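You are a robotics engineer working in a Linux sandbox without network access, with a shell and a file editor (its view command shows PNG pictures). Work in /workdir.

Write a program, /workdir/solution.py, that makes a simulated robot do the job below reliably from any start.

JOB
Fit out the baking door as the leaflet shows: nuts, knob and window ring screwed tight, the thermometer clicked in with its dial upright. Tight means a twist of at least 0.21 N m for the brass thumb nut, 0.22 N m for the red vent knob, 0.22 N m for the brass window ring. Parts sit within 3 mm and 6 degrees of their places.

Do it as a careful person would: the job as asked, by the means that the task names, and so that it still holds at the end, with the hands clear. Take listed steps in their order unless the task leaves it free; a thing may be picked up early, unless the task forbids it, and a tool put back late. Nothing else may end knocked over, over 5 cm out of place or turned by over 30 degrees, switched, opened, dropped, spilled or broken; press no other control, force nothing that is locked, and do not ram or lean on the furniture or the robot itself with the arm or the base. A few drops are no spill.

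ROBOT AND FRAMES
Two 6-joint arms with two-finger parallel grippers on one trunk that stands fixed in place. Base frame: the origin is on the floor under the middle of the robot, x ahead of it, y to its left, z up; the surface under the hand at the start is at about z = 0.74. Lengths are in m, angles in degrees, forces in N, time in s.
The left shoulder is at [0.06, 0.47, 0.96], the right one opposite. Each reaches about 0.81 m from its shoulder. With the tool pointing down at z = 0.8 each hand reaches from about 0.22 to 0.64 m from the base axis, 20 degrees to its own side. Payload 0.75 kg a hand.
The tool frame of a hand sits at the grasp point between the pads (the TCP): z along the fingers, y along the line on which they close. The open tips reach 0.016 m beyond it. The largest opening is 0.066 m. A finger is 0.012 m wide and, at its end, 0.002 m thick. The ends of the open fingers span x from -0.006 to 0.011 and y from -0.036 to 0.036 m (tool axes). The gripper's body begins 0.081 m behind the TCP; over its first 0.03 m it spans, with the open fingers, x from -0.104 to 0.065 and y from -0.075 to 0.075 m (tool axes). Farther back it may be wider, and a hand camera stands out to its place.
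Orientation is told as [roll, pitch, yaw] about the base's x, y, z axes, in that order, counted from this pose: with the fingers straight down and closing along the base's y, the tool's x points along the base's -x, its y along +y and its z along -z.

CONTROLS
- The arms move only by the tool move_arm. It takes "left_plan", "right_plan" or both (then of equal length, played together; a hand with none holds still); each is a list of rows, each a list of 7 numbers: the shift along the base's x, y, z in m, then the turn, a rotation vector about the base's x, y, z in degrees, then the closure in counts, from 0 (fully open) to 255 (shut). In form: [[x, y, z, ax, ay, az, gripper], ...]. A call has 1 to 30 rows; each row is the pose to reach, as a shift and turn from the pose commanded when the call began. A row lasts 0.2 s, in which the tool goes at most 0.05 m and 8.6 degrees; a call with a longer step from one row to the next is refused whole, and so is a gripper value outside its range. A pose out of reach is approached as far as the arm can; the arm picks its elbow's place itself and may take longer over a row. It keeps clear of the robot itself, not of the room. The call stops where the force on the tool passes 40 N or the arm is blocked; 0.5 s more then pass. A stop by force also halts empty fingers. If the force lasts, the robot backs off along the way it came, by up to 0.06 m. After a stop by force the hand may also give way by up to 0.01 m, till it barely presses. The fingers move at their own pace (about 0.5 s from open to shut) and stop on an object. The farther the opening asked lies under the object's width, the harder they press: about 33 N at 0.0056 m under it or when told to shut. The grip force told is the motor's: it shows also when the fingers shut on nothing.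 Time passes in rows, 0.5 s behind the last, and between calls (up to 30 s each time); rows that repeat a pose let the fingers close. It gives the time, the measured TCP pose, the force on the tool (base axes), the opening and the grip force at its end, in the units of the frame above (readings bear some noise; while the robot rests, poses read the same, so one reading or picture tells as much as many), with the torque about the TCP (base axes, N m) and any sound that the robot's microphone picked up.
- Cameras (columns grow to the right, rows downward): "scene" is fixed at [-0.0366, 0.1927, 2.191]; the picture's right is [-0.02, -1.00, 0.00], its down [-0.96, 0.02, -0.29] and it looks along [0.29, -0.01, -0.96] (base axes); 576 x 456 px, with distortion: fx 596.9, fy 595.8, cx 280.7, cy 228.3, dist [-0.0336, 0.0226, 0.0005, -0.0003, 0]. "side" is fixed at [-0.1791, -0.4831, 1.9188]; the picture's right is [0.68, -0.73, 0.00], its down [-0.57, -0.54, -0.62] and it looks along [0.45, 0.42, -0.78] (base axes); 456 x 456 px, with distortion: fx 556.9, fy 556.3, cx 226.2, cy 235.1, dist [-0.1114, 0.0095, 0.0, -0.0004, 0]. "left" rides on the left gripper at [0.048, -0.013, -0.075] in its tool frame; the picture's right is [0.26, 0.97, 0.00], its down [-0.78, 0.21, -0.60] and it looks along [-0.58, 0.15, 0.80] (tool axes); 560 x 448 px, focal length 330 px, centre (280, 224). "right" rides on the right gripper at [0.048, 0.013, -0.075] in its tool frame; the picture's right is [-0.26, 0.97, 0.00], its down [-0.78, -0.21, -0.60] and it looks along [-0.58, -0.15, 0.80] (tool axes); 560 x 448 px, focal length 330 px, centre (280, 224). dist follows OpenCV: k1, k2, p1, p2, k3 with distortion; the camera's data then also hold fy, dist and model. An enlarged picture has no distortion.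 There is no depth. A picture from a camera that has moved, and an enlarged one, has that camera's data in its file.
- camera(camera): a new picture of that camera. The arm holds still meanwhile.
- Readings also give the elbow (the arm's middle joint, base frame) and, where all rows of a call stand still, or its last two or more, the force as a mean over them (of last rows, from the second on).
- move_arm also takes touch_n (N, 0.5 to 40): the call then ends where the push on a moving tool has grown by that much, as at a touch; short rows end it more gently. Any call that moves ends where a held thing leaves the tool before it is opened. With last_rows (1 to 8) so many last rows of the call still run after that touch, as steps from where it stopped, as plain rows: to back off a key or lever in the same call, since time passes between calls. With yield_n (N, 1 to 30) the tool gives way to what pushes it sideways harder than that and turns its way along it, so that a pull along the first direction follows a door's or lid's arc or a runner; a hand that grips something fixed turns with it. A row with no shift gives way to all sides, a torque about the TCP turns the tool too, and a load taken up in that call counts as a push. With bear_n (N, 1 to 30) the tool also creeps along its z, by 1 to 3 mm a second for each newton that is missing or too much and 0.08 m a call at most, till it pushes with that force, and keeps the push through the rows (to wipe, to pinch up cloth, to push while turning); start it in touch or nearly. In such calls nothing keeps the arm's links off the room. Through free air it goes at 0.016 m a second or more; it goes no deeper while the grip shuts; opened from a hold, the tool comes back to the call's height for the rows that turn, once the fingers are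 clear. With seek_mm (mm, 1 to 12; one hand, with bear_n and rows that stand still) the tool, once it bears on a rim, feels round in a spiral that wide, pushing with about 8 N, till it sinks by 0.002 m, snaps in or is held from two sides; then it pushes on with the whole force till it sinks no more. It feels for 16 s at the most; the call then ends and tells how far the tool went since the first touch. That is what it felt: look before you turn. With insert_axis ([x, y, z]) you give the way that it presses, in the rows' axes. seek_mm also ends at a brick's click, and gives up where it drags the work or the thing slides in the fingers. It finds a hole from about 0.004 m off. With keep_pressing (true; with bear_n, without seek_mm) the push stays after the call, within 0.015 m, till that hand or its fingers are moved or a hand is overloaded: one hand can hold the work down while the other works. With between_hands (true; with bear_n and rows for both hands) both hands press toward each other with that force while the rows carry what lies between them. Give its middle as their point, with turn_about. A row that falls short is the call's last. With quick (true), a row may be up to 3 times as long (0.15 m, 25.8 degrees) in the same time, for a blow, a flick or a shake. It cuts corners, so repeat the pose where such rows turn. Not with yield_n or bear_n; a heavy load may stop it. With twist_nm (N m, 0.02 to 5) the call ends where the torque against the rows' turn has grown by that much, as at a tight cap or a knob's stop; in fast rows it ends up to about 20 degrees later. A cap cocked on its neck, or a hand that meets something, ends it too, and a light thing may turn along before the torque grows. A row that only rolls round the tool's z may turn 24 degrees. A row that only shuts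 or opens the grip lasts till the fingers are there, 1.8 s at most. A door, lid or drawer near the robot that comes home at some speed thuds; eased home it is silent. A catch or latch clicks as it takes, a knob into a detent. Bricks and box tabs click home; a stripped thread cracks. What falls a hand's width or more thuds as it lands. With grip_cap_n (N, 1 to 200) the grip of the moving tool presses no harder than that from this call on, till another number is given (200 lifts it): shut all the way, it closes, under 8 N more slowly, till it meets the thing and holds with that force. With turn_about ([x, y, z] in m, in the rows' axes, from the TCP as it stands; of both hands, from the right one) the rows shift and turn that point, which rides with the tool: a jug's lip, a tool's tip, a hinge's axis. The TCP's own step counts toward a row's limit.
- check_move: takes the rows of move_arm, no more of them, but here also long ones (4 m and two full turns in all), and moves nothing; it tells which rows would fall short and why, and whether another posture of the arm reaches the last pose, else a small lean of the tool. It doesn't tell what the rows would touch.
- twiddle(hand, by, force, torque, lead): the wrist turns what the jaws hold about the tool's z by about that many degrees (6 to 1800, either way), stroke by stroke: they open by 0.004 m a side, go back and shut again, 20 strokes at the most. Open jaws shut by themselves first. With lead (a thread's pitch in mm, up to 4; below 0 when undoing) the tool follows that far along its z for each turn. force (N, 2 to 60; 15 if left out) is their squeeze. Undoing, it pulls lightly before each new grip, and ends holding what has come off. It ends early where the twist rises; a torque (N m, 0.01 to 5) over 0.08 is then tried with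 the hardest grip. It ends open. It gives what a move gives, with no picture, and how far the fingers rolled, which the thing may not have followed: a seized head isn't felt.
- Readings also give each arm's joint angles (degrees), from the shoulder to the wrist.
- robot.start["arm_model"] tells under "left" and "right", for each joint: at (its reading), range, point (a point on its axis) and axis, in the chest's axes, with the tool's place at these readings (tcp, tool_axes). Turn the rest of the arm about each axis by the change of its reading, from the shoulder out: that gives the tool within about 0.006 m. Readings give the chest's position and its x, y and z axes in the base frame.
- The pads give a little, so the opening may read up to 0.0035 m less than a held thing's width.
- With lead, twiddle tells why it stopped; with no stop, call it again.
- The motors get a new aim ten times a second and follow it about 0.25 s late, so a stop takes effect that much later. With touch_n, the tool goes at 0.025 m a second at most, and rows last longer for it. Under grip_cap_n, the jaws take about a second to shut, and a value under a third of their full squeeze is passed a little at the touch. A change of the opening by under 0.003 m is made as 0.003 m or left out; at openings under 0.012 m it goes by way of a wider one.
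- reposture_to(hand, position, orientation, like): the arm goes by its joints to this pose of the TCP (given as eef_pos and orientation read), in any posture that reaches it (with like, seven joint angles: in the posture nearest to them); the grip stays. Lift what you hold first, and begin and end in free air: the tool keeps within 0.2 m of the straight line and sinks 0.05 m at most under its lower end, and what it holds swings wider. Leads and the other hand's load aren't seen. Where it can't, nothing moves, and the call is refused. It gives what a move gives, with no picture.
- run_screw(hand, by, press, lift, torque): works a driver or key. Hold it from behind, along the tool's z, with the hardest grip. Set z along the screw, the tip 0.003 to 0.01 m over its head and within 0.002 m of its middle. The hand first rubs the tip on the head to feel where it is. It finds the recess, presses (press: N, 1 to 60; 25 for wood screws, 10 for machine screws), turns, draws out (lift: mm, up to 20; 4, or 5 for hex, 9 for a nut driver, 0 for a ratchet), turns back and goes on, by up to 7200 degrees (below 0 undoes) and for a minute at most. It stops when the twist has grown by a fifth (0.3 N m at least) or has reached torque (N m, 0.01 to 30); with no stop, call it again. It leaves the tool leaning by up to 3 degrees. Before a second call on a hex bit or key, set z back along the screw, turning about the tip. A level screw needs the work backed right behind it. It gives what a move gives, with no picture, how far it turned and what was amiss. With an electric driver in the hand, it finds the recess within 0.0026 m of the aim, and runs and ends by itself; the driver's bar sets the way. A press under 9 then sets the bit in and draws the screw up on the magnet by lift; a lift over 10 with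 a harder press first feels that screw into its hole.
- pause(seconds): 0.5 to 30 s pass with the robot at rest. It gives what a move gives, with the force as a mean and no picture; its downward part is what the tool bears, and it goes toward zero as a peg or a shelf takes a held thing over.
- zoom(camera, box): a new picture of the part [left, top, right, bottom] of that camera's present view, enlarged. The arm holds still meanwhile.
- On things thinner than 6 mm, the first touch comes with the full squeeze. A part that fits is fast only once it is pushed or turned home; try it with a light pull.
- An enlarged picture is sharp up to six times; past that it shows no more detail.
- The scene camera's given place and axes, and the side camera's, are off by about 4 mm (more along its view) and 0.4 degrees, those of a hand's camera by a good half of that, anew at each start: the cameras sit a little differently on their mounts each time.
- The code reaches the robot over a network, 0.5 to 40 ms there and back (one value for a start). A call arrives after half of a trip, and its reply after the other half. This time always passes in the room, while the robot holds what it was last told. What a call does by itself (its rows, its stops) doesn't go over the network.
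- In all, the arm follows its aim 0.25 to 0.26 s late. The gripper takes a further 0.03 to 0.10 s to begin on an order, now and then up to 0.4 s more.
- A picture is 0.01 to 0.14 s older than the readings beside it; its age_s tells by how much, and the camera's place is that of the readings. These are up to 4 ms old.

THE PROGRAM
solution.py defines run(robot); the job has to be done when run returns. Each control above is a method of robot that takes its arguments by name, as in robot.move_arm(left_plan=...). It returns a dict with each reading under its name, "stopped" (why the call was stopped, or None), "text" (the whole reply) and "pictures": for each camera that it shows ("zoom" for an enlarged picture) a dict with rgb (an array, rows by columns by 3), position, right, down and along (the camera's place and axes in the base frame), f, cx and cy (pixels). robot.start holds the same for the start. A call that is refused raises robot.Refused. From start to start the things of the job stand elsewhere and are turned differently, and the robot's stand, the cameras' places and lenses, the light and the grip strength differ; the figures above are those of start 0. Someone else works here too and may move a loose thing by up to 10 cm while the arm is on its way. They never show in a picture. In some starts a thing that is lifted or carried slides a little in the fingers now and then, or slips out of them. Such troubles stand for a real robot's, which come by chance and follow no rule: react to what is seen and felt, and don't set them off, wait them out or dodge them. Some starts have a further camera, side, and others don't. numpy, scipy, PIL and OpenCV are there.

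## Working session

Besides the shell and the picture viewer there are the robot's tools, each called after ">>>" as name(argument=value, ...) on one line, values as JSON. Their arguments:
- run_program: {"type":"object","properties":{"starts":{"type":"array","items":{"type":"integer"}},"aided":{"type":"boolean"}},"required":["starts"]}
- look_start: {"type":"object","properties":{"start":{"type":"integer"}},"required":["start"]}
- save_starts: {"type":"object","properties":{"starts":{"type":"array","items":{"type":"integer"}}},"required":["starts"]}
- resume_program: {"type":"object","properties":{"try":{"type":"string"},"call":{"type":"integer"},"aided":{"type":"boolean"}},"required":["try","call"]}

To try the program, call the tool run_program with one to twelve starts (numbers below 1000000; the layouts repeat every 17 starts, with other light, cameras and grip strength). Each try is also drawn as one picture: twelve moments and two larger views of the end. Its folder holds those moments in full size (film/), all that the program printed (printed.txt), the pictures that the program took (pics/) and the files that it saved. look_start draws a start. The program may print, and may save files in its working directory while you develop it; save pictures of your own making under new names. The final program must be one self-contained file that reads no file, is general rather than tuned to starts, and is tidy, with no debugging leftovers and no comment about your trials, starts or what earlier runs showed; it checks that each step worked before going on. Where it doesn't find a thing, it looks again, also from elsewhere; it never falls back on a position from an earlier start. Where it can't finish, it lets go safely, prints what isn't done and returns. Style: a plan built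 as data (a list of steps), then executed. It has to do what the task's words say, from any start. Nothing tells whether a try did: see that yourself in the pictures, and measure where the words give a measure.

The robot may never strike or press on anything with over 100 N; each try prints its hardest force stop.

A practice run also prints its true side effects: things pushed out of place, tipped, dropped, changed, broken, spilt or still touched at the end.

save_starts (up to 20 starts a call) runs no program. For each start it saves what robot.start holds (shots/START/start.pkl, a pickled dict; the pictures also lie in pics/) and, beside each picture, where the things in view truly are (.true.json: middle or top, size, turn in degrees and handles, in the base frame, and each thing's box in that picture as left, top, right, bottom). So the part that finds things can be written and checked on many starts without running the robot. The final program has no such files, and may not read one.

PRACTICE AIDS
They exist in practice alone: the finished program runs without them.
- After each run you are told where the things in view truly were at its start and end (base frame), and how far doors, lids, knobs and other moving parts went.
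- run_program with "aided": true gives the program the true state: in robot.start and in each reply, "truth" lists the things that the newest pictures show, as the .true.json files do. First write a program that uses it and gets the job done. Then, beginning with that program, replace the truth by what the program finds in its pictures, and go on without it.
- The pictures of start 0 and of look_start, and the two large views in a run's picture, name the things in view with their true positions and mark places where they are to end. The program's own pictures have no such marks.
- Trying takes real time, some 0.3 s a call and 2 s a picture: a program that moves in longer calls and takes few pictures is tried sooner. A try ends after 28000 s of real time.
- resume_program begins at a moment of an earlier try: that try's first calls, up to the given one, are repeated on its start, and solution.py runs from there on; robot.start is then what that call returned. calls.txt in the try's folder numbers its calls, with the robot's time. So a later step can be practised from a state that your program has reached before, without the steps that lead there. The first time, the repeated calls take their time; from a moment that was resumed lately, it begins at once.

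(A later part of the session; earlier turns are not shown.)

```bash
cd /workdir; cat src/80_job.py; cat src/90_plan.py
```

```text
# ---------------------------------------------------------------------------------- the job

STAND = [rectangle(-200, 190, -800, 800, 830)] + [ring_of(0.11, 0.93) + [0.06, y, 0] for y in (0.47, -0.47)]
NEEDLE_UPRIGHT = 121.5


@dataclass(eq=False)
class Fitting:
    """Where a part belongs on the door.

    The heights are in mm above its seat: at entry it meets its guide, and it rests no higher than
    rest until it is screwed or clicked home. Seated, it is hidden up to sunk. It is screwed down
    till the wrist reads this twist (N m), which leaves a margin over the twist that the job asks for.
    """
    name: str
    kind: Kind
    seat: Pose
    entry: float
    rest: float = 2.5
    sunk: float = 0
    twist: float = 0


@dataclass
class Load:
    """A part in a hand: its pose in the tool frame, and the pose from which it was taken."""
    arm: Arm
    grasp: Grasp
    part: Part
    hold: Pose
    origin: Pose

    @property
    def points(self):
        return self.hold.apply(np.vstack(self.part.kind.shape.hulls))


class Job:
    """What is known of the bench, and the actions that the plan is made of."""

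    def __init__(self, robot):
        self.robot = robot
        self.arms = [Arm(robot, side) for side in ("left", "right")]
        self.door, self.load = None, None
        self.leaflet, self.holders, self.loose = [], [], []
        self.heights = {}

    def seated(self, fitting):
        return Part(fitting.kind, (self.door @ fitting.seat).raised(self.heights[fitting]))

    def fitted_hulls(self, but=None):
        return [hull for fitting in self.heights if fitting is not but for hull in self.seated(fitting).hulls]

    def room(self, but=None):
        """The room as it is, without this loose part or fitting."""
        hulls = STAND + self.leaflet + [holder.pose.p + HOLDER_PLATE for holder in self.holders]
        hulls += [hull for part in self.holders + self.loose if part is not but for hull in part.hulls]
        return Room(hulls + self.fitted_hulls(but) + [self.door.apply(hull) for hull in DOOR.hulls if self.door], self.mishaps)

    def clear_for(self, arm=None):
        for other in self.arms:
            if other is not arm:
                park(other, self.room())

    def nearest_arm(self, place):
        return min(self.arms, key=lambda arm: norm(place - arm.shoulder))

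    # -- seeing

    def survey(self):
        """Find the door and the loose parts with the fixed camera."""
        self.clear_for()
        survey = Survey(overview(self.robot))
        door = survey.find_door()
        if self.door is None or np.abs(door.apply(DOOR.rim) - self.door.apply(DOOR.rim)).max() > 1.2 * MM:
            self.door = door
        self.ignore_door(survey)
        self.leaflet = self.leaflet or survey.find_leaflet()
        survey.ignore(self.leaflet)
        self.holders = self.holders or survey.find_parts(HOLDERS, door)
        fitted = [fitting.kind for fitting in self.heights]
        self.loose = []
        self.add_loose(survey, [kind for kind in KINDS for _ in range(kind.count - fitted.count(kind))])

    def ignore_door(self, survey):
        survey.ignore([self.door.apply(DOOR.rim)], ["any", "iron"])
        survey.ignore([self.door.apply(hull) for hull in DOOR.hulls[1:]] + self.fitted_hulls())

    def add_loose(self, survey, kinds):
        for part in survey.find_parts(kinds, self.door):
            if part.kind is THERMOMETER and part.pose.tilt < 20:
                others = [holder for holder in self.holders if holder.kind is not HOLDERS[0]]
                self.holders = others + [Part(HOLDERS[0], part.pose)]
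                part.pose = part.pose.raised(6 * MM)
            self.loose.append(part)

    def parts(self, kind):
        return [part for part in self.loose if part.kind is kind]

    def search(self, kind):
        """Go over the bench with the hand cameras till such a part is found."""
        for arm in self.arms:
            self.clear_for(arm)
            for x, y in ((0.3, 0.1), (0.3, 0.33), (0.3, 0.58), (0.56, 0.58), (0.56, 0.33), (0.56, 0.1)):
                middle = np.array([x, y * arm.outward, TABLE])
                if look_from(arm, self.room(), middle, 0, -15, 0.36):
                    survey = Survey(close_up(arm, middle))
                    self.ignore_door(survey)
                    survey.ignore(self.leaflet + [hull for part in self.loose for hull in part.hulls])
                    self.add_loose(survey, [kind])
                    if self.parts(kind):
                        return
        raise Trouble(f"no {kind.name} is to be seen")

    def calibrate(self, side):
        arm = next(arm for arm in self.arms if arm.side == side)
        self.clear_for(arm)
        calibrate(arm, self.room(), self.door)

    def sight_door(self, arm):
        hiding = self.fitted_hulls() + [hull for part in self.loose for hull in part.hulls]
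        if arm.sight_door(self.door, hiding) is False:
            raise Trouble("the door is not where it was")

    def look_at(self, arm, fitting):
        corners = np.vstack(self.seated(fitting).hulls)
        corners = corners[corners[:, 2] > corners[:, 2].min() + (fitting.sunk - 0.1) * MM]
        return arm.look(np.vstack([corners + shift for shift in grid(8 * MM, 8 * MM, np.eye(3))]))

    def sight_seated(self, arm, fitting):
        """Measure how high a part sits on its guide; gives its pose, or None if it isn't made out."""
        part, shape = self.seated(fitting), fitting.kind.shape.sunk(fitting.sunk * MM)
        shifts = np.vstack([grid(2.1 * MM, 0.7 * MM, LEVEL) + rise * MM * UP for rise in np.arange(-7, 7.1, 0.5)])
        turns = np.arange(-42, 43, 6) if fitting.kind is DISC else [0]
        guesses = [part.pose @ Pose(R=rot_z(turn)) for turn in turns]
        pose, match = locate(self.look_at(arm, fitting), shape, guesses, shifts, 0.8 * MM, [0.5, 0.5, 3, 0.5, 0.5, 3])
        if not convincing(match):
            return None
        self.heights[fitting] += (pose.p - part.pose.p)[2]
        return pose

    def views_of(self, arm, place):
        """Leave the hand camera where it is, then point it at the place from other sides."""
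        yield
        for yaw in (0, 65, -65):
            if look_from(arm, self.room(), place, yaw, 5, 0.25):
                yield

    def misfits(self, arm, fitting, highest):
        """None as soon as the part is seen no higher than highest (mm); else the poses in which it was seen."""
        poses = []
        for _ in self.views_of(arm, self.seated(fitting).centre):
            self.sight_door(arm)
            pose = self.sight_seated(arm, fitting)
            if pose and self.heights[fitting] < highest * MM:
                return None
            poses += [pose] if pose else []
        return poses

    # -- carrying

    def take(self, arm, grasp, part):
        """Take hold of a loose part; gives False if it is not as planned for."""
        room = self.room(part)
        self.clear_for(arm)
        hover(arm, room, grasp.tool(part.pose), HOVER)
        if not sight_loose(arm, part, 16 * MM):
            if not any(sight_loose(arm, part, 36 * MM) for _ in self.views_of(arm, part.centre)):
                self.survey()
                self.loose = [other for other in self.loose if norm(other.centre - part.centre) > 0.008]
                return False
        tool = grasp.tool(part.pose)
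        if arm.chain.leeway(tool) < 0 or room.crowding(tool, grasp.opening) == np.inf:
            return False
        if norm(arm.miss(tool)[:2]) > 0.02 or norm(tool.offset_from(arm.tool)[3:]) > 15:
            hover(arm, room, tool, HOVER)
        straddle(arm, grasp, part)
        pinch(arm, grasp)
        hold = arm.tool.inverse() @ part.pose
        self.load = Load(arm, grasp, part, hold.shifted(hold.apply(part.kind.pinch * MM * UP) * [0, -1, 0]), part.pose)
        return True

    def put(self, target, entry=0, rest=2.5 * MM, on_door=False):
        """Set the load down at the target, by way of a guide that begins at entry; gives how high it stopped."""
        load, arm, kind = self.load, self.load.arm, self.load.part.kind
        hover(arm, self.room(load.part), (target @ load.hold.inverse()).raised(entry), 0.02, load.points)
        for _ in range(4):
            if not holding(arm, load.grasp):
                raise Trouble(f"the {kind.name} has slipped")
            load.hold = sight_held(arm, kind, load.hold) or load.hold
            load.part.pose = arm.tool @ load.hold
            if on_door:
                self.sight_door(arm)
            home, tip = target @ load.hold.inverse(), load.hold.p
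            arm.settle(home.raised(entry + 4 * MM), tip, 0.45 * MM if entry else 2 * MM)
            height = lower(arm, home, tip, entry, rest)
            if height < rest or not entry:
                load.part.pose, self.load = target, None
                let_go(arm, load.grasp.opening)
                return height
            arm.relax()
            arm.glide(home.raised(entry + 0.015), 0.01)
        raise Trouble(f"the {kind.name} does not go in")

    def fetch(self, fitting, part=None):
        """Carry this part, or the handiest, to its seat, by way of a resting place where one grasp won't do."""
        kind = fitting.kind
        for _ in range(7):
            if not self.parts(kind):
                self.search(kind)
            routes = [(Router(self.arms, self.room(part), kind).route(part.pose, self.door @ fitting.seat, self.door), part)
                      for part in ([part] if part in self.loose else self.parts(kind))]
            (cost, *leg), part = min(routes, key=lambda route: route[0][0])
            if cost == np.inf:
                raise Trouble(f"no hand can bring the {kind.name} to its place")
            arm, grasp, target, last = leg
            if not self.take(arm, grasp, part):
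                continue
            if last:
                self.heights[fitting] = self.put(target, fitting.entry * MM, fitting.rest * MM, on_door=True)
                self.loose.remove(part)
                return arm
            self.put(target)
        raise Trouble(f"the {kind.name} cannot be got hold of")

    def reach_for(self, fitting):
        """Get a hand ready above a seated part to turn it."""
        arm, grasp, span = turning_grasp(self.arms, self.room(fitting), fitting.kind, self.seated(fitting).pose)
        self.clear_for(arm)
        hover(arm, self.room(), grasp.tool(self.seated(fitting).pose), 0.035)
        self.sight_door(arm)
        self.sight_seated(arm, fitting)
        return Strokes(arm, grasp, span, self.seated(fitting))

    # -- the plan's actions

    def fit(self, fitting):
        """Put a part in its place; take it up again where it is seen to sit too high."""
        part = None
        for _ in range(3):
            if fitting in self.heights:
                arm = self.nearest_arm(self.seated(fitting).centre)
                self.clear_for(arm)
                look_from(arm, self.room(), self.seated(fitting).centre, 0, 15, 0.25)
            else:
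                arm = self.fetch(fitting, part)
            felt = self.heights[fitting]
            poses = self.misfits(arm, fitting, fitting.rest)
            if poses is None:
                return
            if len(poses) < 2:
                self.heights[fitting] = felt
                return
            del self.heights[fitting]
            part = Part(fitting.kind, poses[-1])
            self.loose.append(part)
        raise Trouble(f"the {fitting.name} does not sit in its place")

    def screw(self, fitting):
        """Screw a part down until it is tight; undo it where it gets tight before it is down."""
        strokes = self.reach_for(fitting)
        arm, height = strokes.arm, self.heights[fitting]
        straddle(arm, strokes.grasp, strokes.part)
        sunk = strokes.tighten(fitting.twist, height)
        let_go(arm, strokes.grasp.opening)
        self.heights[fitting] = max(height - sunk, 0)
        if self.heights[fitting] > 2.5 * MM and self.misfits(arm, fitting, 2.5):
            strokes = self.reach_for(fitting)
            straddle(strokes.arm, strokes.grasp, strokes.part)
            strokes.turn(-360 * (1 + max(sunk, 0) / Strokes.PITCH))
            raise Trouble(f"the {fitting.name} went on askew")
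        self.heights[fitting] = 0

    def dial_error(self, arm, fitting):
        """By how much the dial has to be turned clockwise to stand upright."""
        for _ in range(2):
            needle = needle_heading(self.look_at(arm, fitting), self.seated(fitting).pose)
            if needle is not None:
                return wrap(needle - NEEDLE_UPRIGHT - self.door.yaw)
        raise Trouble("the dial cannot be read")

    def turn_upright(self, fitting):
        """Turn the thermometer until its dial reads upright."""
        strokes = self.reach_for(fitting)
        error = self.dial_error(strokes.arm, fitting)
        if abs(error) > 2:
            straddle(strokes.arm, strokes.grasp, strokes.part)
            for _ in range(4):
                if abs(error) > 1.5:
                    strokes.turn(error)
                    error = self.dial_error(strokes.arm, fitting)
            let_go(strokes.arm, strokes.grasp.opening)
        if abs(error) > 3.5:
            raise Trouble("the dial is not upright")

    def click(self, fitting):
        """Press on the dial with both fingertips, ever harder, till it snaps in."""
        def snapped():
            return any("snap" in arm.heard for arm in self.arms)

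        strokes = self.reach_for(fitting)
        arm, tips, axes = strokes.arm, np.array([3, 0, 16.6]) * MM, strokes.tool(0).R
        if not snapped():
            arm.opening = 0.034
            arm.settle(Pose(strokes.part.pose.apply((fitting.kind.shape.height + 5 * MM) * UP) - axes @ tips, axes), tips, MM)
            for newtons in (2, 2, 5, 9, 13, 17, 21, 25, 29, 33):
                if not snapped():
                    arm.press(tips, newtons)
            let_go(arm, arm.opening)
        if not snapped() and self.misfits(arm, fitting, 2.5) is not None:
            raise Trouble("the thermometer did not click in")
        self.heights[fitting] = 0

    def recover(self):
        """Set down what is held, get the hands clear and look at the bench anew."""
        load = self.load
        if load and holding(load.arm, load.grasp):
            upright = load.part.kind is THERMOMETER and load.origin.tilt < 20
            self.put(load.origin, 44 * MM * upright)
        self.load = None
        for arm in sorted(self.arms, key=lambda arm: arm.opening):
            arm.astray = True
            let_go(arm, min(arm.width + 14 * MM, FULL_OPENING))
        self.survey()


# ---------------------------------------------------------------------------------- the leaflet

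def seat(place, height=0, yaw=0):
    return Pose(place + height * MM * UP, rot_z(yaw))


WINDOW_GLASS = Fitting("sight glass", GLASS, seat(DOOR.WINDOW), entry=4, rest=2.7, sunk=4)
SOCKET_BUSH = Fitting("bush", BUSH, seat(DOOR.SOCKET, -16), entry=16, sunk=16)
WINDOW_RING = Fitting("window ring", RING, seat(DOOR.WINDOW, -8), entry=16, rest=10, twist=0.42)
DIAL = Fitting("thermometer", THERMOMETER, seat(DOOR.SOCKET, -32), entry=44, rest=11, sunk=44)
LEFT_SPACER = Fitting("left spacer", SPACER, seat(DOOR.STUDS[0]), entry=71)
RIGHT_SPACER = Fitting("right spacer", SPACER, seat(DOOR.STUDS[1]), entry=71)
HANDLE = Fitting("handle bar", BAR, seat(DOOR.STUDS.mean(0), 36, 90), entry=13 + 22)
LEFT_NUT = Fitting("left thumb nut", NUT, seat(DOOR.STUDS[0], 58), entry=13, rest=10.5, twist=0.32)
RIGHT_NUT = Fitting("right thumb nut", NUT, seat(DOOR.STUDS[1], 58), entry=13, rest=10.5, twist=0.32)
VENT_DISC = Fitting("vent disc", DISC, seat(DOOR.VENT), entry=47)
VENT_COLLAR = Fitting("collar", COLLAR, seat(DOOR.VENT, 18), entry=29)
VENT_KNOB = Fitting("vent knob", KNOB, seat(DOOR.VENT, 34), entry=13, rest=10.5, twist=0.35)

PLAN = [
    (Job.survey,),
    (Job.calibrate, "left"),
    (Job.calibrate, "right"),
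    (Job.fit, WINDOW_GLASS),
    (Job.fit, SOCKET_BUSH),
    (Job.fit, WINDOW_RING),
    (Job.screw, WINDOW_RING),
    (Job.survey,),
    (Job.fit, DIAL),
    (Job.turn_upright, DIAL),
    (Job.click, DIAL),
    (Job.turn_upright, DIAL),
    (Job.fit, LEFT_SPACER),
    (Job.fit, RIGHT_SPACER),
    (Job.fit, HANDLE),
    (Job.fit, LEFT_NUT),
    (Job.screw, LEFT_NUT),
    (Job.survey,),
    (Job.fit, RIGHT_NUT),
    (Job.screw, RIGHT_NUT),
    (Job.survey,),
    (Job.fit, VENT_DISC),
    (Job.fit, VENT_COLLAR),
    (Job.fit, VENT_KNOB),
    (Job.screw, VENT_KNOB),
    (Job.clear_for,),
]
ATTEMPTS = 4


def describe(step):
    action, *details = step
    return " ".join([action.__name__.replace("_", " ")] + [getattr(detail, "name", detail) for detail in details])


def carry_out(job, step):
    """Do one step of the plan, tidying up and trying again where it goes wrong; gives whether it got done."""
    action, *details = step
    for attempt in range(ATTEMPTS):
        try:
            if attempt:
                job.recover()
            action(job, *details)
            return True
        except (Trouble, job.robot.Refused) as trouble:
            print(f"{describe(step)}: {trouble}")
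    return False


def run(robot):
    job = Job(robot)
    for index, step in enumerate(PLAN):
        if not carry_out(job, step):
            carry_out(job, (Job.recover,))
            print("Not done:", "; ".join(describe(step) for step in PLAN[index:] if len(step) > 1))
            return
    print("The door is fitted out.")
```

```bash
cd /workdir; cat src/60_room.py
```

```text
# ---------------------------------------------------------------------------------- room to move

CARRY_HEIGHT = TABLE + 0.125
NARROWER = 5 * MM


def skin(hull, spacing):
    """Points all over the faces of an eight-cornered hull."""
    counts = [int(2 + max(norm(hull[a] - hull[b]), norm(hull[c] - hull[d])) / spacing)
              for a, b, c, d in ((0, 1, 4, 5), (0, 3, 4, 7), (0, 4, 2, 6))]
    cells = np.stack(np.meshgrid(*[np.linspace(0, 1, n) for n in counts]), -1).reshape(-1, 3)
    u, v, w = cells[((cells == 0) | (cells == 1)).any(1)].T[..., None]
    near, far = ((1 - v) * ((1 - u) * a + u * b) + v * ((1 - u) * d + u * c) for a, b, c, d in (hull[:4], hull[4:]))
    return (1 - w) * near + w * far


class Room:
    """The heights of everything on the bench, as they are and widened by growing margins.

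    It also knows the poses of the hands at which something has gone wrong.
    """
    CELL, CORNER, CELLS = 2 * MM, np.array([-0.2, -0.9]), (600, 900)
    MARGINS = (0, 3, 7, 14, 22)
    CRAMPED = 60
    FINGER = skin(Hand.FINGER, 6 * MM)
    CARRIAGE = skin(Hand.CARRIAGE, 12 * MM)
    BODY = np.vstack([skin(hull, 14 * MM) for hull in Hand.BODY])

    def __init__(self, hulls, mishaps):
        heights = np.full(self.CELLS, TABLE, np.float32)
        for hull in sorted(hulls, key=lambda hull: hull[:, 2].max()):
            cv2.fillConvexPoly(heights, cv2.convexHull(self.cells(hull)[:, ::-1].astype(np.int32)), hull[:, 2].max())
        self.heights = [cv2.dilate(heights, cv2.getStructuringElement(cv2.MORPH_ELLIPSE, (k, k)))
                        for k in 2 * (np.array(self.MARGINS) // 2) + 1]
        self.mishaps = mishaps

    def cells(self, points):
        return np.round((points[:, :2] - self.CORNER) / self.CELL).astype(int)

    def intrusion(self, points, level):
        at = np.clip(self.cells(points), 0, np.array(self.CELLS) - 1)
        return float((self.heights[level][at[:, 0], at[:, 1]] - points[:, 2]).max())

    def crowding(self, tool, opening):
        """0 if the hand has ample room here, more as it nears something; infinite if it touches even when opened less."""
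        for level, cost in ((3, 0), (2, 6), (1, 25), (0, self.CRAMPED)):
            if level in (3, 0):
                width = opening - NARROWER * (level == 0)
                fingers = tool.apply(np.vstack(Hand.both(self.FINGER, width)))
                body = tool.apply(np.vstack(Hand.both(self.CARRIAGE, width) + [self.BODY]))
            if self.intrusion(fingers, level) <= 0 and self.intrusion(body, level + 1) < (1 - 5 * level) * MM:
                return cost
        return np.inf

    def mishaps_near(self, tool):
        return sum(norm(other.p - tool.p) < 0.08 and np.trace(other.R.T @ tool.R) > 2.75 for other in self.mishaps)

    def lets_pass(self, arm, stations, load):
        """Whether the hand and the points of its load stay well clear on a swing through the stations."""
        points = np.vstack(Hand.both(self.FINGER, arm.width) + [self.BODY, load])
        for a, b in zip([arm.q] + stations, stations):
            for share in np.linspace(0, 1, int(3 + np.abs(b - a).max() / 3))[1:-1]:
                if self.intrusion(arm.chain.tool(a + share * (b - a)).apply(points), 3) > -8 * MM:
                    return False
        return True


@dataclass
class Grasp:
    """A way to hold a kind of part: the hand faces yaw in the part's frame and leans from its axis.

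    With a roll of 90 degrees it pinches the thermometer's dial by its faces instead of its rim.
    A deep grasp has the part farther up the fingers; a narrow one opens less.
    """
    kind: Kind
    yaw: float
    lean: float
    roll: float = 0
    deep: bool = False
    narrow: bool = False

    def tool(self, pose):
        axes = tool_axes(self.yaw, self.lean) @ rot_z(self.roll)
        pads = [0 if self.lean == 0 else 2.5, 0, 30 if self.roll else 9 if self.deep or self.kind is THERMOMETER else 13]
        return pose @ Pose(MM * (self.kind.pinch * UP - axes @ pads), axes)

    @property
    def width(self):
        return (15 if self.roll else self.kind.width) * MM

    @property
    def opening(self):
        return min(self.width + 14 * MM, FULL_OPENING) - NARROWER * self.narrow


NO_LOAD = np.zeros((0, 3))
HAND_CORNERS = np.vstack(Hand.jaws(FULL_OPENING) + Hand.BODY)


def aloft(tool, load=NO_LOAD):
    """The tool's pose straight above this one at which hand and load clear everything on the door."""
    lowest = tool.apply(np.vstack([HAND_CORNERS, load]))[:, 2].min()
    return tool.raised(max(CARRY_HEIGHT - lowest, 0.02))


def strain(arm, room, grasp, pose, lifted=True):
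    """How awkward it is for the arm to hold a part at this pose so; infinite if it cannot."""
    tool = grasp.tool(pose)
    if tool.R[2, 2] > -0.48:
        return np.inf
    q, leeway = arm.chain.joints(tool), arm.chain.leeway(tool)
    if leeway < 0 or q[2] < 33:
        return np.inf
    if lifted:
        leeway = min(leeway, 4 + arm.chain.leeway(aloft(tool, tool.local(pose.apply(np.vstack(grasp.kind.shape.hulls))))))
    if leeway < 2:
        return np.inf
    lean = angle_between(tool.R[:, 2], -UP)
    stretch = 0.7 * max(58 - q[2], 0) + 2 * max(46 - q[2], 0)
    posture = 0.02 * np.abs(q[[3, 5]]).sum() + max(8 - leeway, 0) + 0.4 * np.clip(-grasp.lean, 0, 40)
    return room.crowding(tool, grasp.opening) + 25 * room.mishaps_near(tool) + 0.2 * lean + 0.004 * lean ** 2 + stretch + posture


class Router:
    """Chooses the arm and the grasp with which to carry a part, by way of a resting place if need be."""
    RESTS = MM * np.array([(x, side * y, 0) for side in (1, -1)
                           for x, y in ((-110, 120), (-65, 120), (25, 130), (-110, 250), (20, 250))] + [(35, 0, 0)])

    def __init__(self, arms, room, kind):
        self.arms, self.room, self.kind, self.known = arms, room, kind, {}
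        self.styles = [(lean, 0) for lean in range(-152, 153, 8)] + [(90, 90), (90, -90)] * (kind is THERMOMETER)

    def holds(self, arm, pose, style):
        """The strain and yaw of each grasp that is possible at this pose."""
        if (arm, pose, style) not in self.known:
            yaws = (0, 180) if self.kind is BAR else (90, 270) if 20 < pose.tilt < 160 else range(0, 360, 15)
            if self.kind is DISC:
                yaws = [yaw for yaw in yaws if 30 <= yaw % 90 <= 60]  # fingertips would drop into its holes
            strains = [(strain(arm, self.room, Grasp(self.kind, yaw, *style), pose), yaw) for yaw in yaws]
            self.known[arm, pose, style] = [item for item in strains if item[0] < np.inf]
        return self.known[arm, pose, style]

    def leg(self, source, target):
        """The least strain, with its arm, its grasp and the target turned to suit."""
        best = (np.inf,)
        for arm in self.arms:
            for style in self.styles:
                if all(abs(pose.tilt - abs(style[0])) < 62 for pose in (source, target)):
                    pairs = [(a + b, start, end) for a, start in self.holds(arm, source, style)
                             for b, end in self.holds(arm, target, style) if (end - start) % (self.kind.period or 1) == 0]
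                    if pairs and min(pairs)[0] < best[0]:
                        cost, start, end = min(pairs)
                        best = (cost, arm, Grasp(self.kind, start, *style), target @ Pose(R=rot_z(end - start)))
        return best

    def rests(self, source, door):
        """Free places on the door and beside it, with the part upright or lying."""
        lying = self.kind is THERMOMETER or source.tilt > 120
        yaws = range(0, 360, 45) if lying else (0, 45, 90, 135) if self.kind is BAR else [0]
        for place in door.apply(self.RESTS):
            place[2] = DOOR.level(door, place)
            for yaw in yaws:
                rest = self.kind.resting(place, door.yaw + yaw, 90 * lying)
                corners = rest.apply(np.vstack(self.kind.shape.hulls))
                points = np.vstack([place + share * (corners - place) for share in np.linspace(0, 1, 7)])
                points[:, 2] = place[2]
                if self.room.intrusion(points, 3) < MM and all(DOOR.level(door, point) == place[2] for point in corners):
                    yield rest

    def route(self, source, seat, door):
        """The whole way's strain, and the first leg's arm, grasp and target, and whether that is the seat."""
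        cost, *leg = self.leg(source, seat)
        best = (cost, *leg, True)
        if cost > 45:
            for rest in self.rests(source, door):
                onward = self.leg(rest, seat)[0] + 30
                if onward < best[0]:
                    cost, *leg = self.leg(source, rest)
                    best = min(best, (cost + onward, *leg, False), key=lambda way: way[0])
        return best


def turning_grasp(arms, room, kind, seat):
    """The arm and the grasp that turn a seated part best, and by how much they can turn it clockwise."""
    best = (np.inf,)
    for arm in arms:
        for lean in (0, 12, 18, 24, 30, 36, 42, -12, -20, -28):
            grasps = [Grasp(kind, yaw, lean, deep=True) for yaw in range(0, 360, 5)]
            strains = [strain(arm, room, grasp, seat, lifted=False) for grasp in grasps]
            joints = [arm.chain.joints(grasp.tool(seat)) for grasp in grasps]
            for first, grasp in enumerate(grasps):
                if strains[first] == np.inf or strain(arm, room, grasp, seat) == np.inf:
                    continue
                run = [strains[first]]
                for k in range(1, 23 if lean else 66):
                    run.append(strains[first - k])
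                    if run[-1] == np.inf or np.abs(joints[first - k] - joints[first - k + 1]).max() > 15:
                        break
                    cost = 0.6 * sum(run) / len(run) + 0.4 * max(run) + 300 / k
                    if cost < best[0]:
                        best = (cost, arm, grasp, 5 * k)
    if best[0] == np.inf or best[3] < 15:
        raise Trouble(f"no hand can turn the {kind.name}")
    return best[1:]
```

```bash
cd /workdir; cat src/00_head.py src/10_chain.py src/30_shapes.py src/35_kinds.py
```

```text
"""Fit out the baking door as its leaflet shows.

Places are kept in the base frame as it is pinned to the door: the fixed camera finds the door and
the loose parts, each arm is then calibrated against the door through its hand camera, and every
grasp and every fit is aimed and checked by matching the parts' outlines to that camera's pictures.
Lengths are in metres, angles in degrees.
"""
from copy import copy
from dataclasses import dataclass, replace

import cv2
import numpy as np
from scipy.optimize import least_squares, linear_sum_assignment
from scipy.spatial.transform import Rotation

MM = 0.001
UP = np.array([0.0, 0.0, 1.0])


class Trouble(Exception):
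    """A step did not come out as it should; it may be tried again."""


class Stopped(Trouble):
    """A move ended early."""


# ---------------------------------------------------------------------------------- geometry

def rot_x(angle):
    c, s = np.cos(np.radians(angle)), np.sin(np.radians(angle))
    return np.array([[1, 0, 0], [0, c, -s], [0, s, c]])


def rot_y(angle):
    c, s = np.cos(np.radians(angle)), np.sin(np.radians(angle))
    return np.array([[c, 0, s], [0, 1, 0], [-s, 0, c]])


def rot_z(angle):
    c, s = np.cos(np.radians(angle)), np.sin(np.radians(angle))
    return np.array([[c, -s, 0], [s, c, 0], [0, 0, 1]])


def rot_vec(vector):
    return cv2.Rodrigues(np.radians(np.asarray(vector, float)))[0]


def turn_of(matrix):
    return Rotation.from_matrix(matrix).as_rotvec(degrees=True)


def norm(vector):
    return float(np.linalg.norm(vector))


def unit(vector):
    return np.asarray(vector, float) / norm(vector)


def wrap(angle, period=360):
    return (angle + period / 2) % period - period / 2


def heading(vector):
    return float(np.degrees(np.arctan2(vector[1], vector[0])))


def angle_between(a, b):
    return float(np.degrees(np.arccos(np.clip(unit(a) @ unit(b), -1, 1))))


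class Pose:
    """A place p and axes R (as columns)."""

    def __init__(self, p=(0, 0, 0), R=None):
        self.p = np.array(p, float)
        self.R = np.eye(3) if R is None else np.array(R, float)

    def __matmul__(self, other):
        return Pose(self.p + self.R @ other.p, self.R @ other.R)

    def inverse(self):
        return Pose(-self.R.T @ self.p, self.R.T)

    def apply(self, points):
        return np.asarray(points, float) @ self.R.T + self.p

    def local(self, points):
        return (np.asarray(points, float) - self.p) @ self.R

    def shifted(self, shift):
        return Pose(self.p + shift, self.R)

    def raised(self, height):
        return Pose(self.p + height * UP, self.R)

    def nudged(self, x):
        """Shifted by x[:3] (mm) and turned about its own place by x[3:6], in the outer axes."""
        return Pose(self.p + MM * np.asarray(x[:3]), rot_vec(x[3:6]) @ self.R)

    def turned_about(self, point, turn):
        return Pose(point + turn @ (self.p - point), turn @ self.R)

    def offset_from(self, other):
        """The x for which other.nudged(x) is this pose."""
        return np.r_[(self.p - other.p) / MM, turn_of(self.R @ other.R.T)]

    @property
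    def yaw(self):
        return heading(self.R[:, 0])

    @property
    def tilt(self):
        return angle_between(self.R[:, 2], UP)


FINGERS_DOWN = np.diag([-1.0, 1.0, -1.0])


def tool_axes(yaw, lean=0):
    """The hand faces yaw; with lean its fingers point forward as well as down."""
    return rot_z(yaw) @ rot_y(-lean) @ FINGERS_DOWN



# ---------------------------------------------------------------------------------- the arms' geometry

JOINT_LOW = np.array([-150, -70, 28, -150, 16, -168])
JOINT_HIGH = np.array([150, 66, 162, 150, 118, 168])


def levers(q):
    """How far the upper arm, the forearm and the hand stand out from upright, from -1 to 1."""
    upper, fore, pitch, roll = np.radians([q[1] + 11.3, q[1] + q[2], q[4], q[3]])
    return np.sin(upper), np.sin(fore), np.sin(pitch) * np.cos(fore) + np.cos(pitch) * np.cos(roll) * np.sin(fore)


class Chain:
    """An arm's kinematics, as read or, with errors, as it truly stands.

    The errors are: six joint offsets, the base's shift and tilt, two link lengths (mm) and the
    sag of shoulder, elbow and wrist.
    """
    SIGMA = np.array([2, 2, 2, 4, 4, 4, 8, 8, 8, 0.5, 0.5, 1.5, 1.5, 0.5, 0.5, 0.5])
    HAND = 0.1997

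    def __init__(self, shoulder, errors=np.zeros(len(SIGMA))):
        self.shoulder, self.offsets, self.sags = shoulder, errors[:6], errors[13:16]
        self.base = Pose(shoulder).nudged(np.r_[errors[6:11], 0])
        self.upper = np.array([0.06, 0, 0.3 + errors[11] * MM])
        self.fore = 0.3 + errors[12] * MM

    def slack(self, q):
        """True minus read joint angles."""
        upper, fore, hand = levers(q)
        shoulder, elbow, wrist = self.sags * [1.2 * upper + 0.7 * fore - 1.4, fore - 0.8, hand]
        return self.offsets + [0, shoulder, elbow, 0, wrist, 0]

    def links(self, q):
        """The elbow, the wrist and the tool's pose at these joint readings."""
        q = q + self.slack(q)
        R = self.base.R @ rot_z(q[0]) @ rot_y(q[1])
        elbow = self.base.p + R @ self.upper
        R = R @ rot_y(q[2])
        wrist = elbow + self.fore * R[:, 2]
        R = R @ rot_z(q[3]) @ rot_y(q[4]) @ rot_z(q[5])
        return elbow, wrist, Pose(wrist + self.HAND * R[:, 2], R)

    def tool(self, q):
        return self.links(q)[2]

    def joints(self, tool):
        """The joint readings at which the tool has this pose, or None beyond the arm's length."""
        wrist = self.base.local(tool.p - self.HAND * tool.R[:, 2])
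        upper, crank = norm(self.upper), np.arctan2(self.upper[0], self.upper[2])
        cosine = (wrist @ wrist - upper ** 2 - self.fore ** 2) / (2 * upper * self.fore)
        if abs(cosine) > 1:
            return None
        bend = np.arccos(cosine)
        pitch = (np.arctan2(norm(wrist[:2]), wrist[2])
                 - np.arctan2(self.fore * np.sin(bend), upper + self.fore * cosine))
        q = np.array([heading(wrist), np.degrees(pitch - crank), np.degrees(bend + crank), 0, 0, 0])
        M = (self.base.R @ rot_z(q[0]) @ rot_y(q[1] + q[2])).T @ tool.R
        q[3:] = np.degrees([np.arctan2(M[1, 2], M[0, 2]), np.arccos(np.clip(M[2, 2], -1, 1)),
                            np.arctan2(M[2, 1], -M[2, 0])])
        return wrap(q - self.slack(q - self.offsets))

    def leeway(self, tool):
        """By how many degrees the nearest joint stays off its limit; below 0 if out of reach."""
        q = self.joints(tool)
        return -99.0 if q is None else float(min((q - JOINT_LOW).min(), (JOINT_HIGH - q).min()))


# ---------------------------------------------------------------------------------- the things' shapes

TABLE = 0.740


def ring_of(radius, height, count=16):
    angles = np.arange(count) * 2 * np.pi / count
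    return np.c_[radius * np.cos(angles), radius * np.sin(angles), np.full(count, height)]


def rectangle(x0, x1, y0, y1, z):
    return np.array([(x, y, z) for x, y in ((x0, y0), (x1, y0), (x1, y1), (x0, y1))], float) * MM


class Shape:
    """A solid that stands on its own z = 0; hulls are convex bodies that together make it up."""
    hidden = -1.0

    def sunk(self, depth):
        """The solid as it shows when it stands this deep in a socket."""
        shown = copy(self)
        shown.hidden = depth - 0.1 * MM
        return shown

    def visible(self, outline, eye):
        """The part of the outline that the solid itself does not hide from the eye."""
        outline = outline.only(outline.points[:, 2] > self.hidden)
        toward = eye - outline.points
        toward /= np.linalg.norm(toward, axis=1, keepdims=True)
        steps = MM * np.r_[0.8, 1.3, np.arange(2, 60, 2)]
        return outline.only(~self.contains(outline.points[:, None] + steps[:, None] * toward[:, None]).any(1))


class Turned(Shape):
    """A round part, given by its profile (radius, height in mm) from under it round to its top."""

    def __init__(self, *profile, holes=()):
        self.profile = np.array(profile, float) * MM
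        self.holes = [np.array(hole) * MM for hole in holes]
        self.radius, self.height = self.profile.max(0)
        self.section = np.zeros((360, 240), np.uint8)
        cv2.fillPoly(self.section, [np.round(self.profile / MM * 5 + [0, 5]).astype(np.int32)], 1)
        self.section = cv2.erode(self.section, np.ones((3, 3), np.uint8))
        self.walls = [(a, b) for a, b in zip(self.profile, self.profile[1:]) if b[1] > a[1]]
        self.hulls = [np.vstack([ring_of(*a), ring_of(*b)]) for a, b in self.walls]

    def contains(self, points):
        column = np.minimum(np.hypot(points[..., 0], points[..., 1]) / MM * 5 + 0.5, 239).astype(int)
        return self.section[np.clip(points[..., 2] / MM * 5 + 5.5, 0, 359).astype(int), column] > 0

    def outline(self, eye):
        outline = Outline()
        for radius, height in self.profile[self.profile[:, 0] > MM]:
            outline += Outline.circle(height * UP, radius, int(14 + 1.6 * radius / MM))
        for x, y, z, radius in self.holes:
            outline += Outline.circle([x, y, z], radius, 20)
        for (r0, z0), (r1, z1) in self.walls:
            cosine = (r0 + (r1 - r0) * (eye[2] - z0) / (z1 - z0)) / max(norm(eye[:2]), 1e-6)
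            if z1 - z0 > 3 * MM and abs(cosine) < 0.95:
                for side in (-1, 1):
                    out = rot_z(heading(eye) + side * np.degrees(np.arccos(cosine)))[:, 0]
                    outline += Outline.line(r0 * out + z0 * UP, r1 * out + z1 * UP, int(2 + 0.4 * (z1 - z0) / MM))
        return self.visible(outline, eye)


class Block(Shape):
    """A box of this size (mm), long along its x, with upright holes (x, radius) through it."""

    def __init__(self, size, holes=()):
        self.size = np.array(size) * MM
        self.holes = [np.array(hole) * MM for hole in holes]
        self.radius, self.height = norm(self.size[:2]) / 2, self.size[2]
        x, y, z = size[0] / 2, size[1] / 2, size[2]
        self.hulls = [np.vstack([rectangle(-x, x, -y, y, 0), rectangle(-x, x, -y, y, z)])]

    def contains(self, points):
        return (np.abs(points - self.height / 2 * UP) < self.size / 2 - 0.2 * MM).all(-1)

    def outline(self, eye):
        corners, outline = self.hulls[0], Outline()
        for k in range(4):
            for a, b in ((k, (k + 1) % 4), (k + 4, (k + 1) % 4 + 4), (k, k + 4)):
                length = norm(corners[a] - corners[b]) / MM
                outline += Outline.line(corners[a], corners[b], int(2 * np.sqrt(length)))
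        for x, radius in self.holes:
            for z in (0, self.height):
                outline += Outline.circle([x, 0, z], radius, 16)
        return self.visible(outline, eye)


class Door:
    """The door, in its own frame: origin under its middle on the table, x toward the arch."""
    TOP = 32 * MM
    WINDOW = np.array([80, -65, 44]) * MM
    SOCKET = np.array([80, 65, 36]) * MM
    STUDS = np.array([[-15, 75, 32], [-15, -75, 32]]) * MM
    VENT = np.array([-100, 0, 32]) * MM
    NECK_TOP, STUD_TOP, VENT_TOP = 47.8 * MM, 102.8 * MM, 79 * MM
    ARCH = np.radians(np.arange(0, 181, 18))
    RIVETS = MM * np.array([(x, side * y, 32.5) for x, y in ((-146, 90), (-146, 171), (-70, 171)) for side in (1, -1)]
                           + [(5 + 141 * np.sin(a), 171 * np.cos(a), 32.5) for a in ARCH])

    def __init__(self):
        angles = np.radians(np.arange(0, 181, 4.5))
        arch = np.c_[4.5 + 155.4 * np.sin(angles), -185 * np.cos(angles), np.full(len(angles), 32)]
        self.rim = MM * np.vstack([arch, [(-160, 185, 32), (-160, -185, 32)]])
        self.outline = Outline()
        for a, b in zip(self.rim, np.roll(self.rim, -1, 0)):
            self.outline += Outline.line(a, b, int(1 + norm(b - a) / 0.015))
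        for rivet in self.RIVETS:
            self.outline += Outline.circle(rivet, 3.45 * MM, 10, 1, 0.6)
        for angle in range(0, 360, 90):
            self.outline += Outline.circle(self.VENT + rot_z(angle) @ [28 * MM, 0, 0.3 * MM], 9.2 * MM, 14, -1)
        self.outline += Outline.circle(self.WINDOW + 3.6 * MM * UP, 23.05 * MM, 32, 1)
        self.outline += Outline.circle(self.WINDOW, 14.2 * MM, 20, -1)
        self.outline += Outline.circle(self.SOCKET + 0.2 * MM * UP, 15.1 * MM, 28, 1)
        posts = [(*stud[:2], 4 * MM, self.STUD_TOP) for stud in self.STUDS]
        posts += [(*self.VENT[:2], 4 * MM, self.VENT_TOP)]
        for x, y, _, top in posts:
            self.outline += Outline.circle([x, y, top - 0.3 * MM], 2.95 * MM, 10)
        posts += [(*self.WINDOW[:2], 23 * MM, self.NECK_TOP), (*self.SOCKET[:2], 15 * MM, self.SOCKET[2])]
        self.hulls = [self.rim] + [np.vstack([ring_of(radius, self.TOP), ring_of(radius, top)]) + [x, y, 0]
                                   for x, y, radius, top in posts]

    def level(self, door, place):
        """The height of what lies under this place: the door's face or the table."""
        inside = cv2.pointPolygonTest(np.float32(self.rim[:, :2]), tuple(door.local(place)[:2]), False) > 0
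        return TABLE + self.TOP * inside


DOOR = Door()


class Hand:
    """The gripper in its tool frame."""
    FINGER = np.vstack([rectangle(-2, 8.3, -0.3, 2.7, 16.6), rectangle(-30, 24, 7.7, 36, -62)])
    CARRIAGE = np.vstack([rectangle(-31, 32, 8, 40, -50), rectangle(-31, 32, 8, 40, -81)])
    BODY = [np.vstack([rectangle(*span, near), rectangle(*span, far)]) for span, near, far in (
        ((-38, 38, -75, 75), -81, -115), ((-104, -38, -24, 24), -81, -125),
        ((30, 66, -30, 30), -69, -115), ((-45, 45, -40, 40), -115, -235))]
    EDGES = (((-1.63, -0.2, 16.57), (-18.47, 4.49, -30), 14), ((8.02, -0.2, 16.5), (-1.63, -0.2, 16.57), 5),
             ((14.42, 15.91, -15), (8.02, 2.51, 16.5), 14))

    @staticmethod
    def both(points, width):
        """The points of one finger, for the two fingers at this opening."""
        return [(points + [0, width / 2, 0]) * [1, side, 1] for side in (-1, 1)]

    @classmethod
    def jaws(cls, width):
        return cls.both(cls.FINGER, width) + cls.both(cls.CARRIAGE, width)

    @classmethod
    def outline(cls, width):
        outline = Outline()
        for a, b, count in cls.EDGES:
            for start, end in cls.both(np.array([a, b]) * MM, width):
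                outline += Outline.line(start + 0.12 * (end - start), end - 0.12 * (end - start), count)
        return outline


@dataclass(eq=False)
class Kind:
    """A sort of part.

    It is pinched so high over its foot (mm), where it is so wide. After a turn by period about its
    axis it is the same again (0: after any turn). It can come to rest at these tilts.
    """
    name: str
    shape: Shape
    colour: str
    pinch: float = 0
    width: float = 0
    period: float = 0
    tilts: tuple = (0, 90)
    count: int = 1

    def resting(self, place, yaw=0, tilt=0):
        """Its pose when it rests on the level of place, with its middle above that place."""
        axes = rot_z(yaw) @ rot_x(tilt)
        middle = axes @ (self.shape.height / 2 * UP)
        lowest = (np.vstack(self.shape.hulls) @ axes.T)[:, 2].min()
        return Pose(place - np.r_[middle[:2], lowest], axes)


GLASS = Kind("sight glass", Turned((0, 0), (17.7, 0), (19, 1.2), (19, 13), (0, 13)), "teal", 9, 38)
BUSH = Kind("bush", Turned((3.5, 0), (7, 0), (8.4, 1.5), (8.4, 16), (14, 16), (14, 28), (5.4, 28), (3.5, 26.4)),
            "white", 21.5, 28, tilts=(0, 72, 90, 180))
RING = Kind("window ring", Turned((24.3, 0), (27.6, 0), (27.6, 22.8), (26.6, 24), (14.9, 24), (14.9, 20.8), (24.3, 20.8)),
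            "brass", 12, 56, tilts=(0, 90, 180))
THERMOMETER = Kind("thermometer", Turned((0, 0), (1.5, 0), (2.8, 2.5), (2.8, 44), (6.6, 44), (6.6, 50), (27, 50),
                                         (27, 63.4), (24.3, 65), (0, 65)), "white", 57, 54, tilts=(0, 64, 90, 180))
SPACER = Kind("spacer", Turned((4.5, 1.2), (5.8, 0), (12, 0), (12, 36), (5.8, 36), (4.5, 34.8)), "white", 24, 24, count=2)
BAR = Kind("handle bar", Block((210, 30, 22), [(-75, 4.5), (75, 4.5)]), "wood", 14, 30, period=180)
NUT = Kind("thumb nut", Turned((4.6, 0), (7, 0), (7, 5), (14.8, 5), (14.8, 14.5), (13.9, 16), (4.6, 16)),
           "brass", 11, 30, tilts=(0, 90, 180), count=2)
DISC = Kind("vent disc", Turned((4.5, 0), (44, 0), (44, 4), (13, 4), (13, 18), (4.5, 18),
                                holes=[(x, y, 4, 9.6) for x, y in ((28, 0), (0, 28), (-28, 0), (0, -28))]),
            "white", 11.5, 26, period=90, tilts=(0,))
COLLAR = Kind("collar", Turned((4.5, 1.2), (5.7, 0), (9.5, 0), (9.5, 16), (5.7, 16), (4.5, 14.8)), "brass", 7.5, 19)
KNOB = Kind("vent knob", Turned((4.3, 0), (7, 0), (7, 6.5), (17.8, 6.5), (17.8, 18), (14.8, 21), (0, 21)),
            "red", 12, 36, tilts=(0, 90, 180))
KINDS = (GLASS, BUSH, RING, THERMOMETER, SPACER, BAR, NUT, DISC, COLLAR, KNOB)
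HOLDERS = [Kind("holder", Block((side, side, height), [(0, bore)]), "wood", period=90, tilts=(0,))
           for side, height, bore in ((31, 50, 3.6), (37, 22, 8.8))]
HOLDER_PLATE = rectangle(-12, 12, -39, 39, 5)
LEAFLET = [np.vstack([rectangle(x, x + 25, -212, 212, z) for z in (1.8 * x, min(1.8 * x + 45, 267))]) for x in range(0, 150, 25)]


@dataclass(eq=False)
class Part:
    kind: Kind
    pose: Pose

    @property
    def hulls(self):
        return [self.pose.apply(hull) for hull in self.kind.shape.hulls]

    @property
    def waist(self):
        return self.pose.apply(self.kind.pinch * MM * UP)

    @property
    def centre(self):
        return self.pose.apply(self.kind.shape.height / 2 * UP)
```

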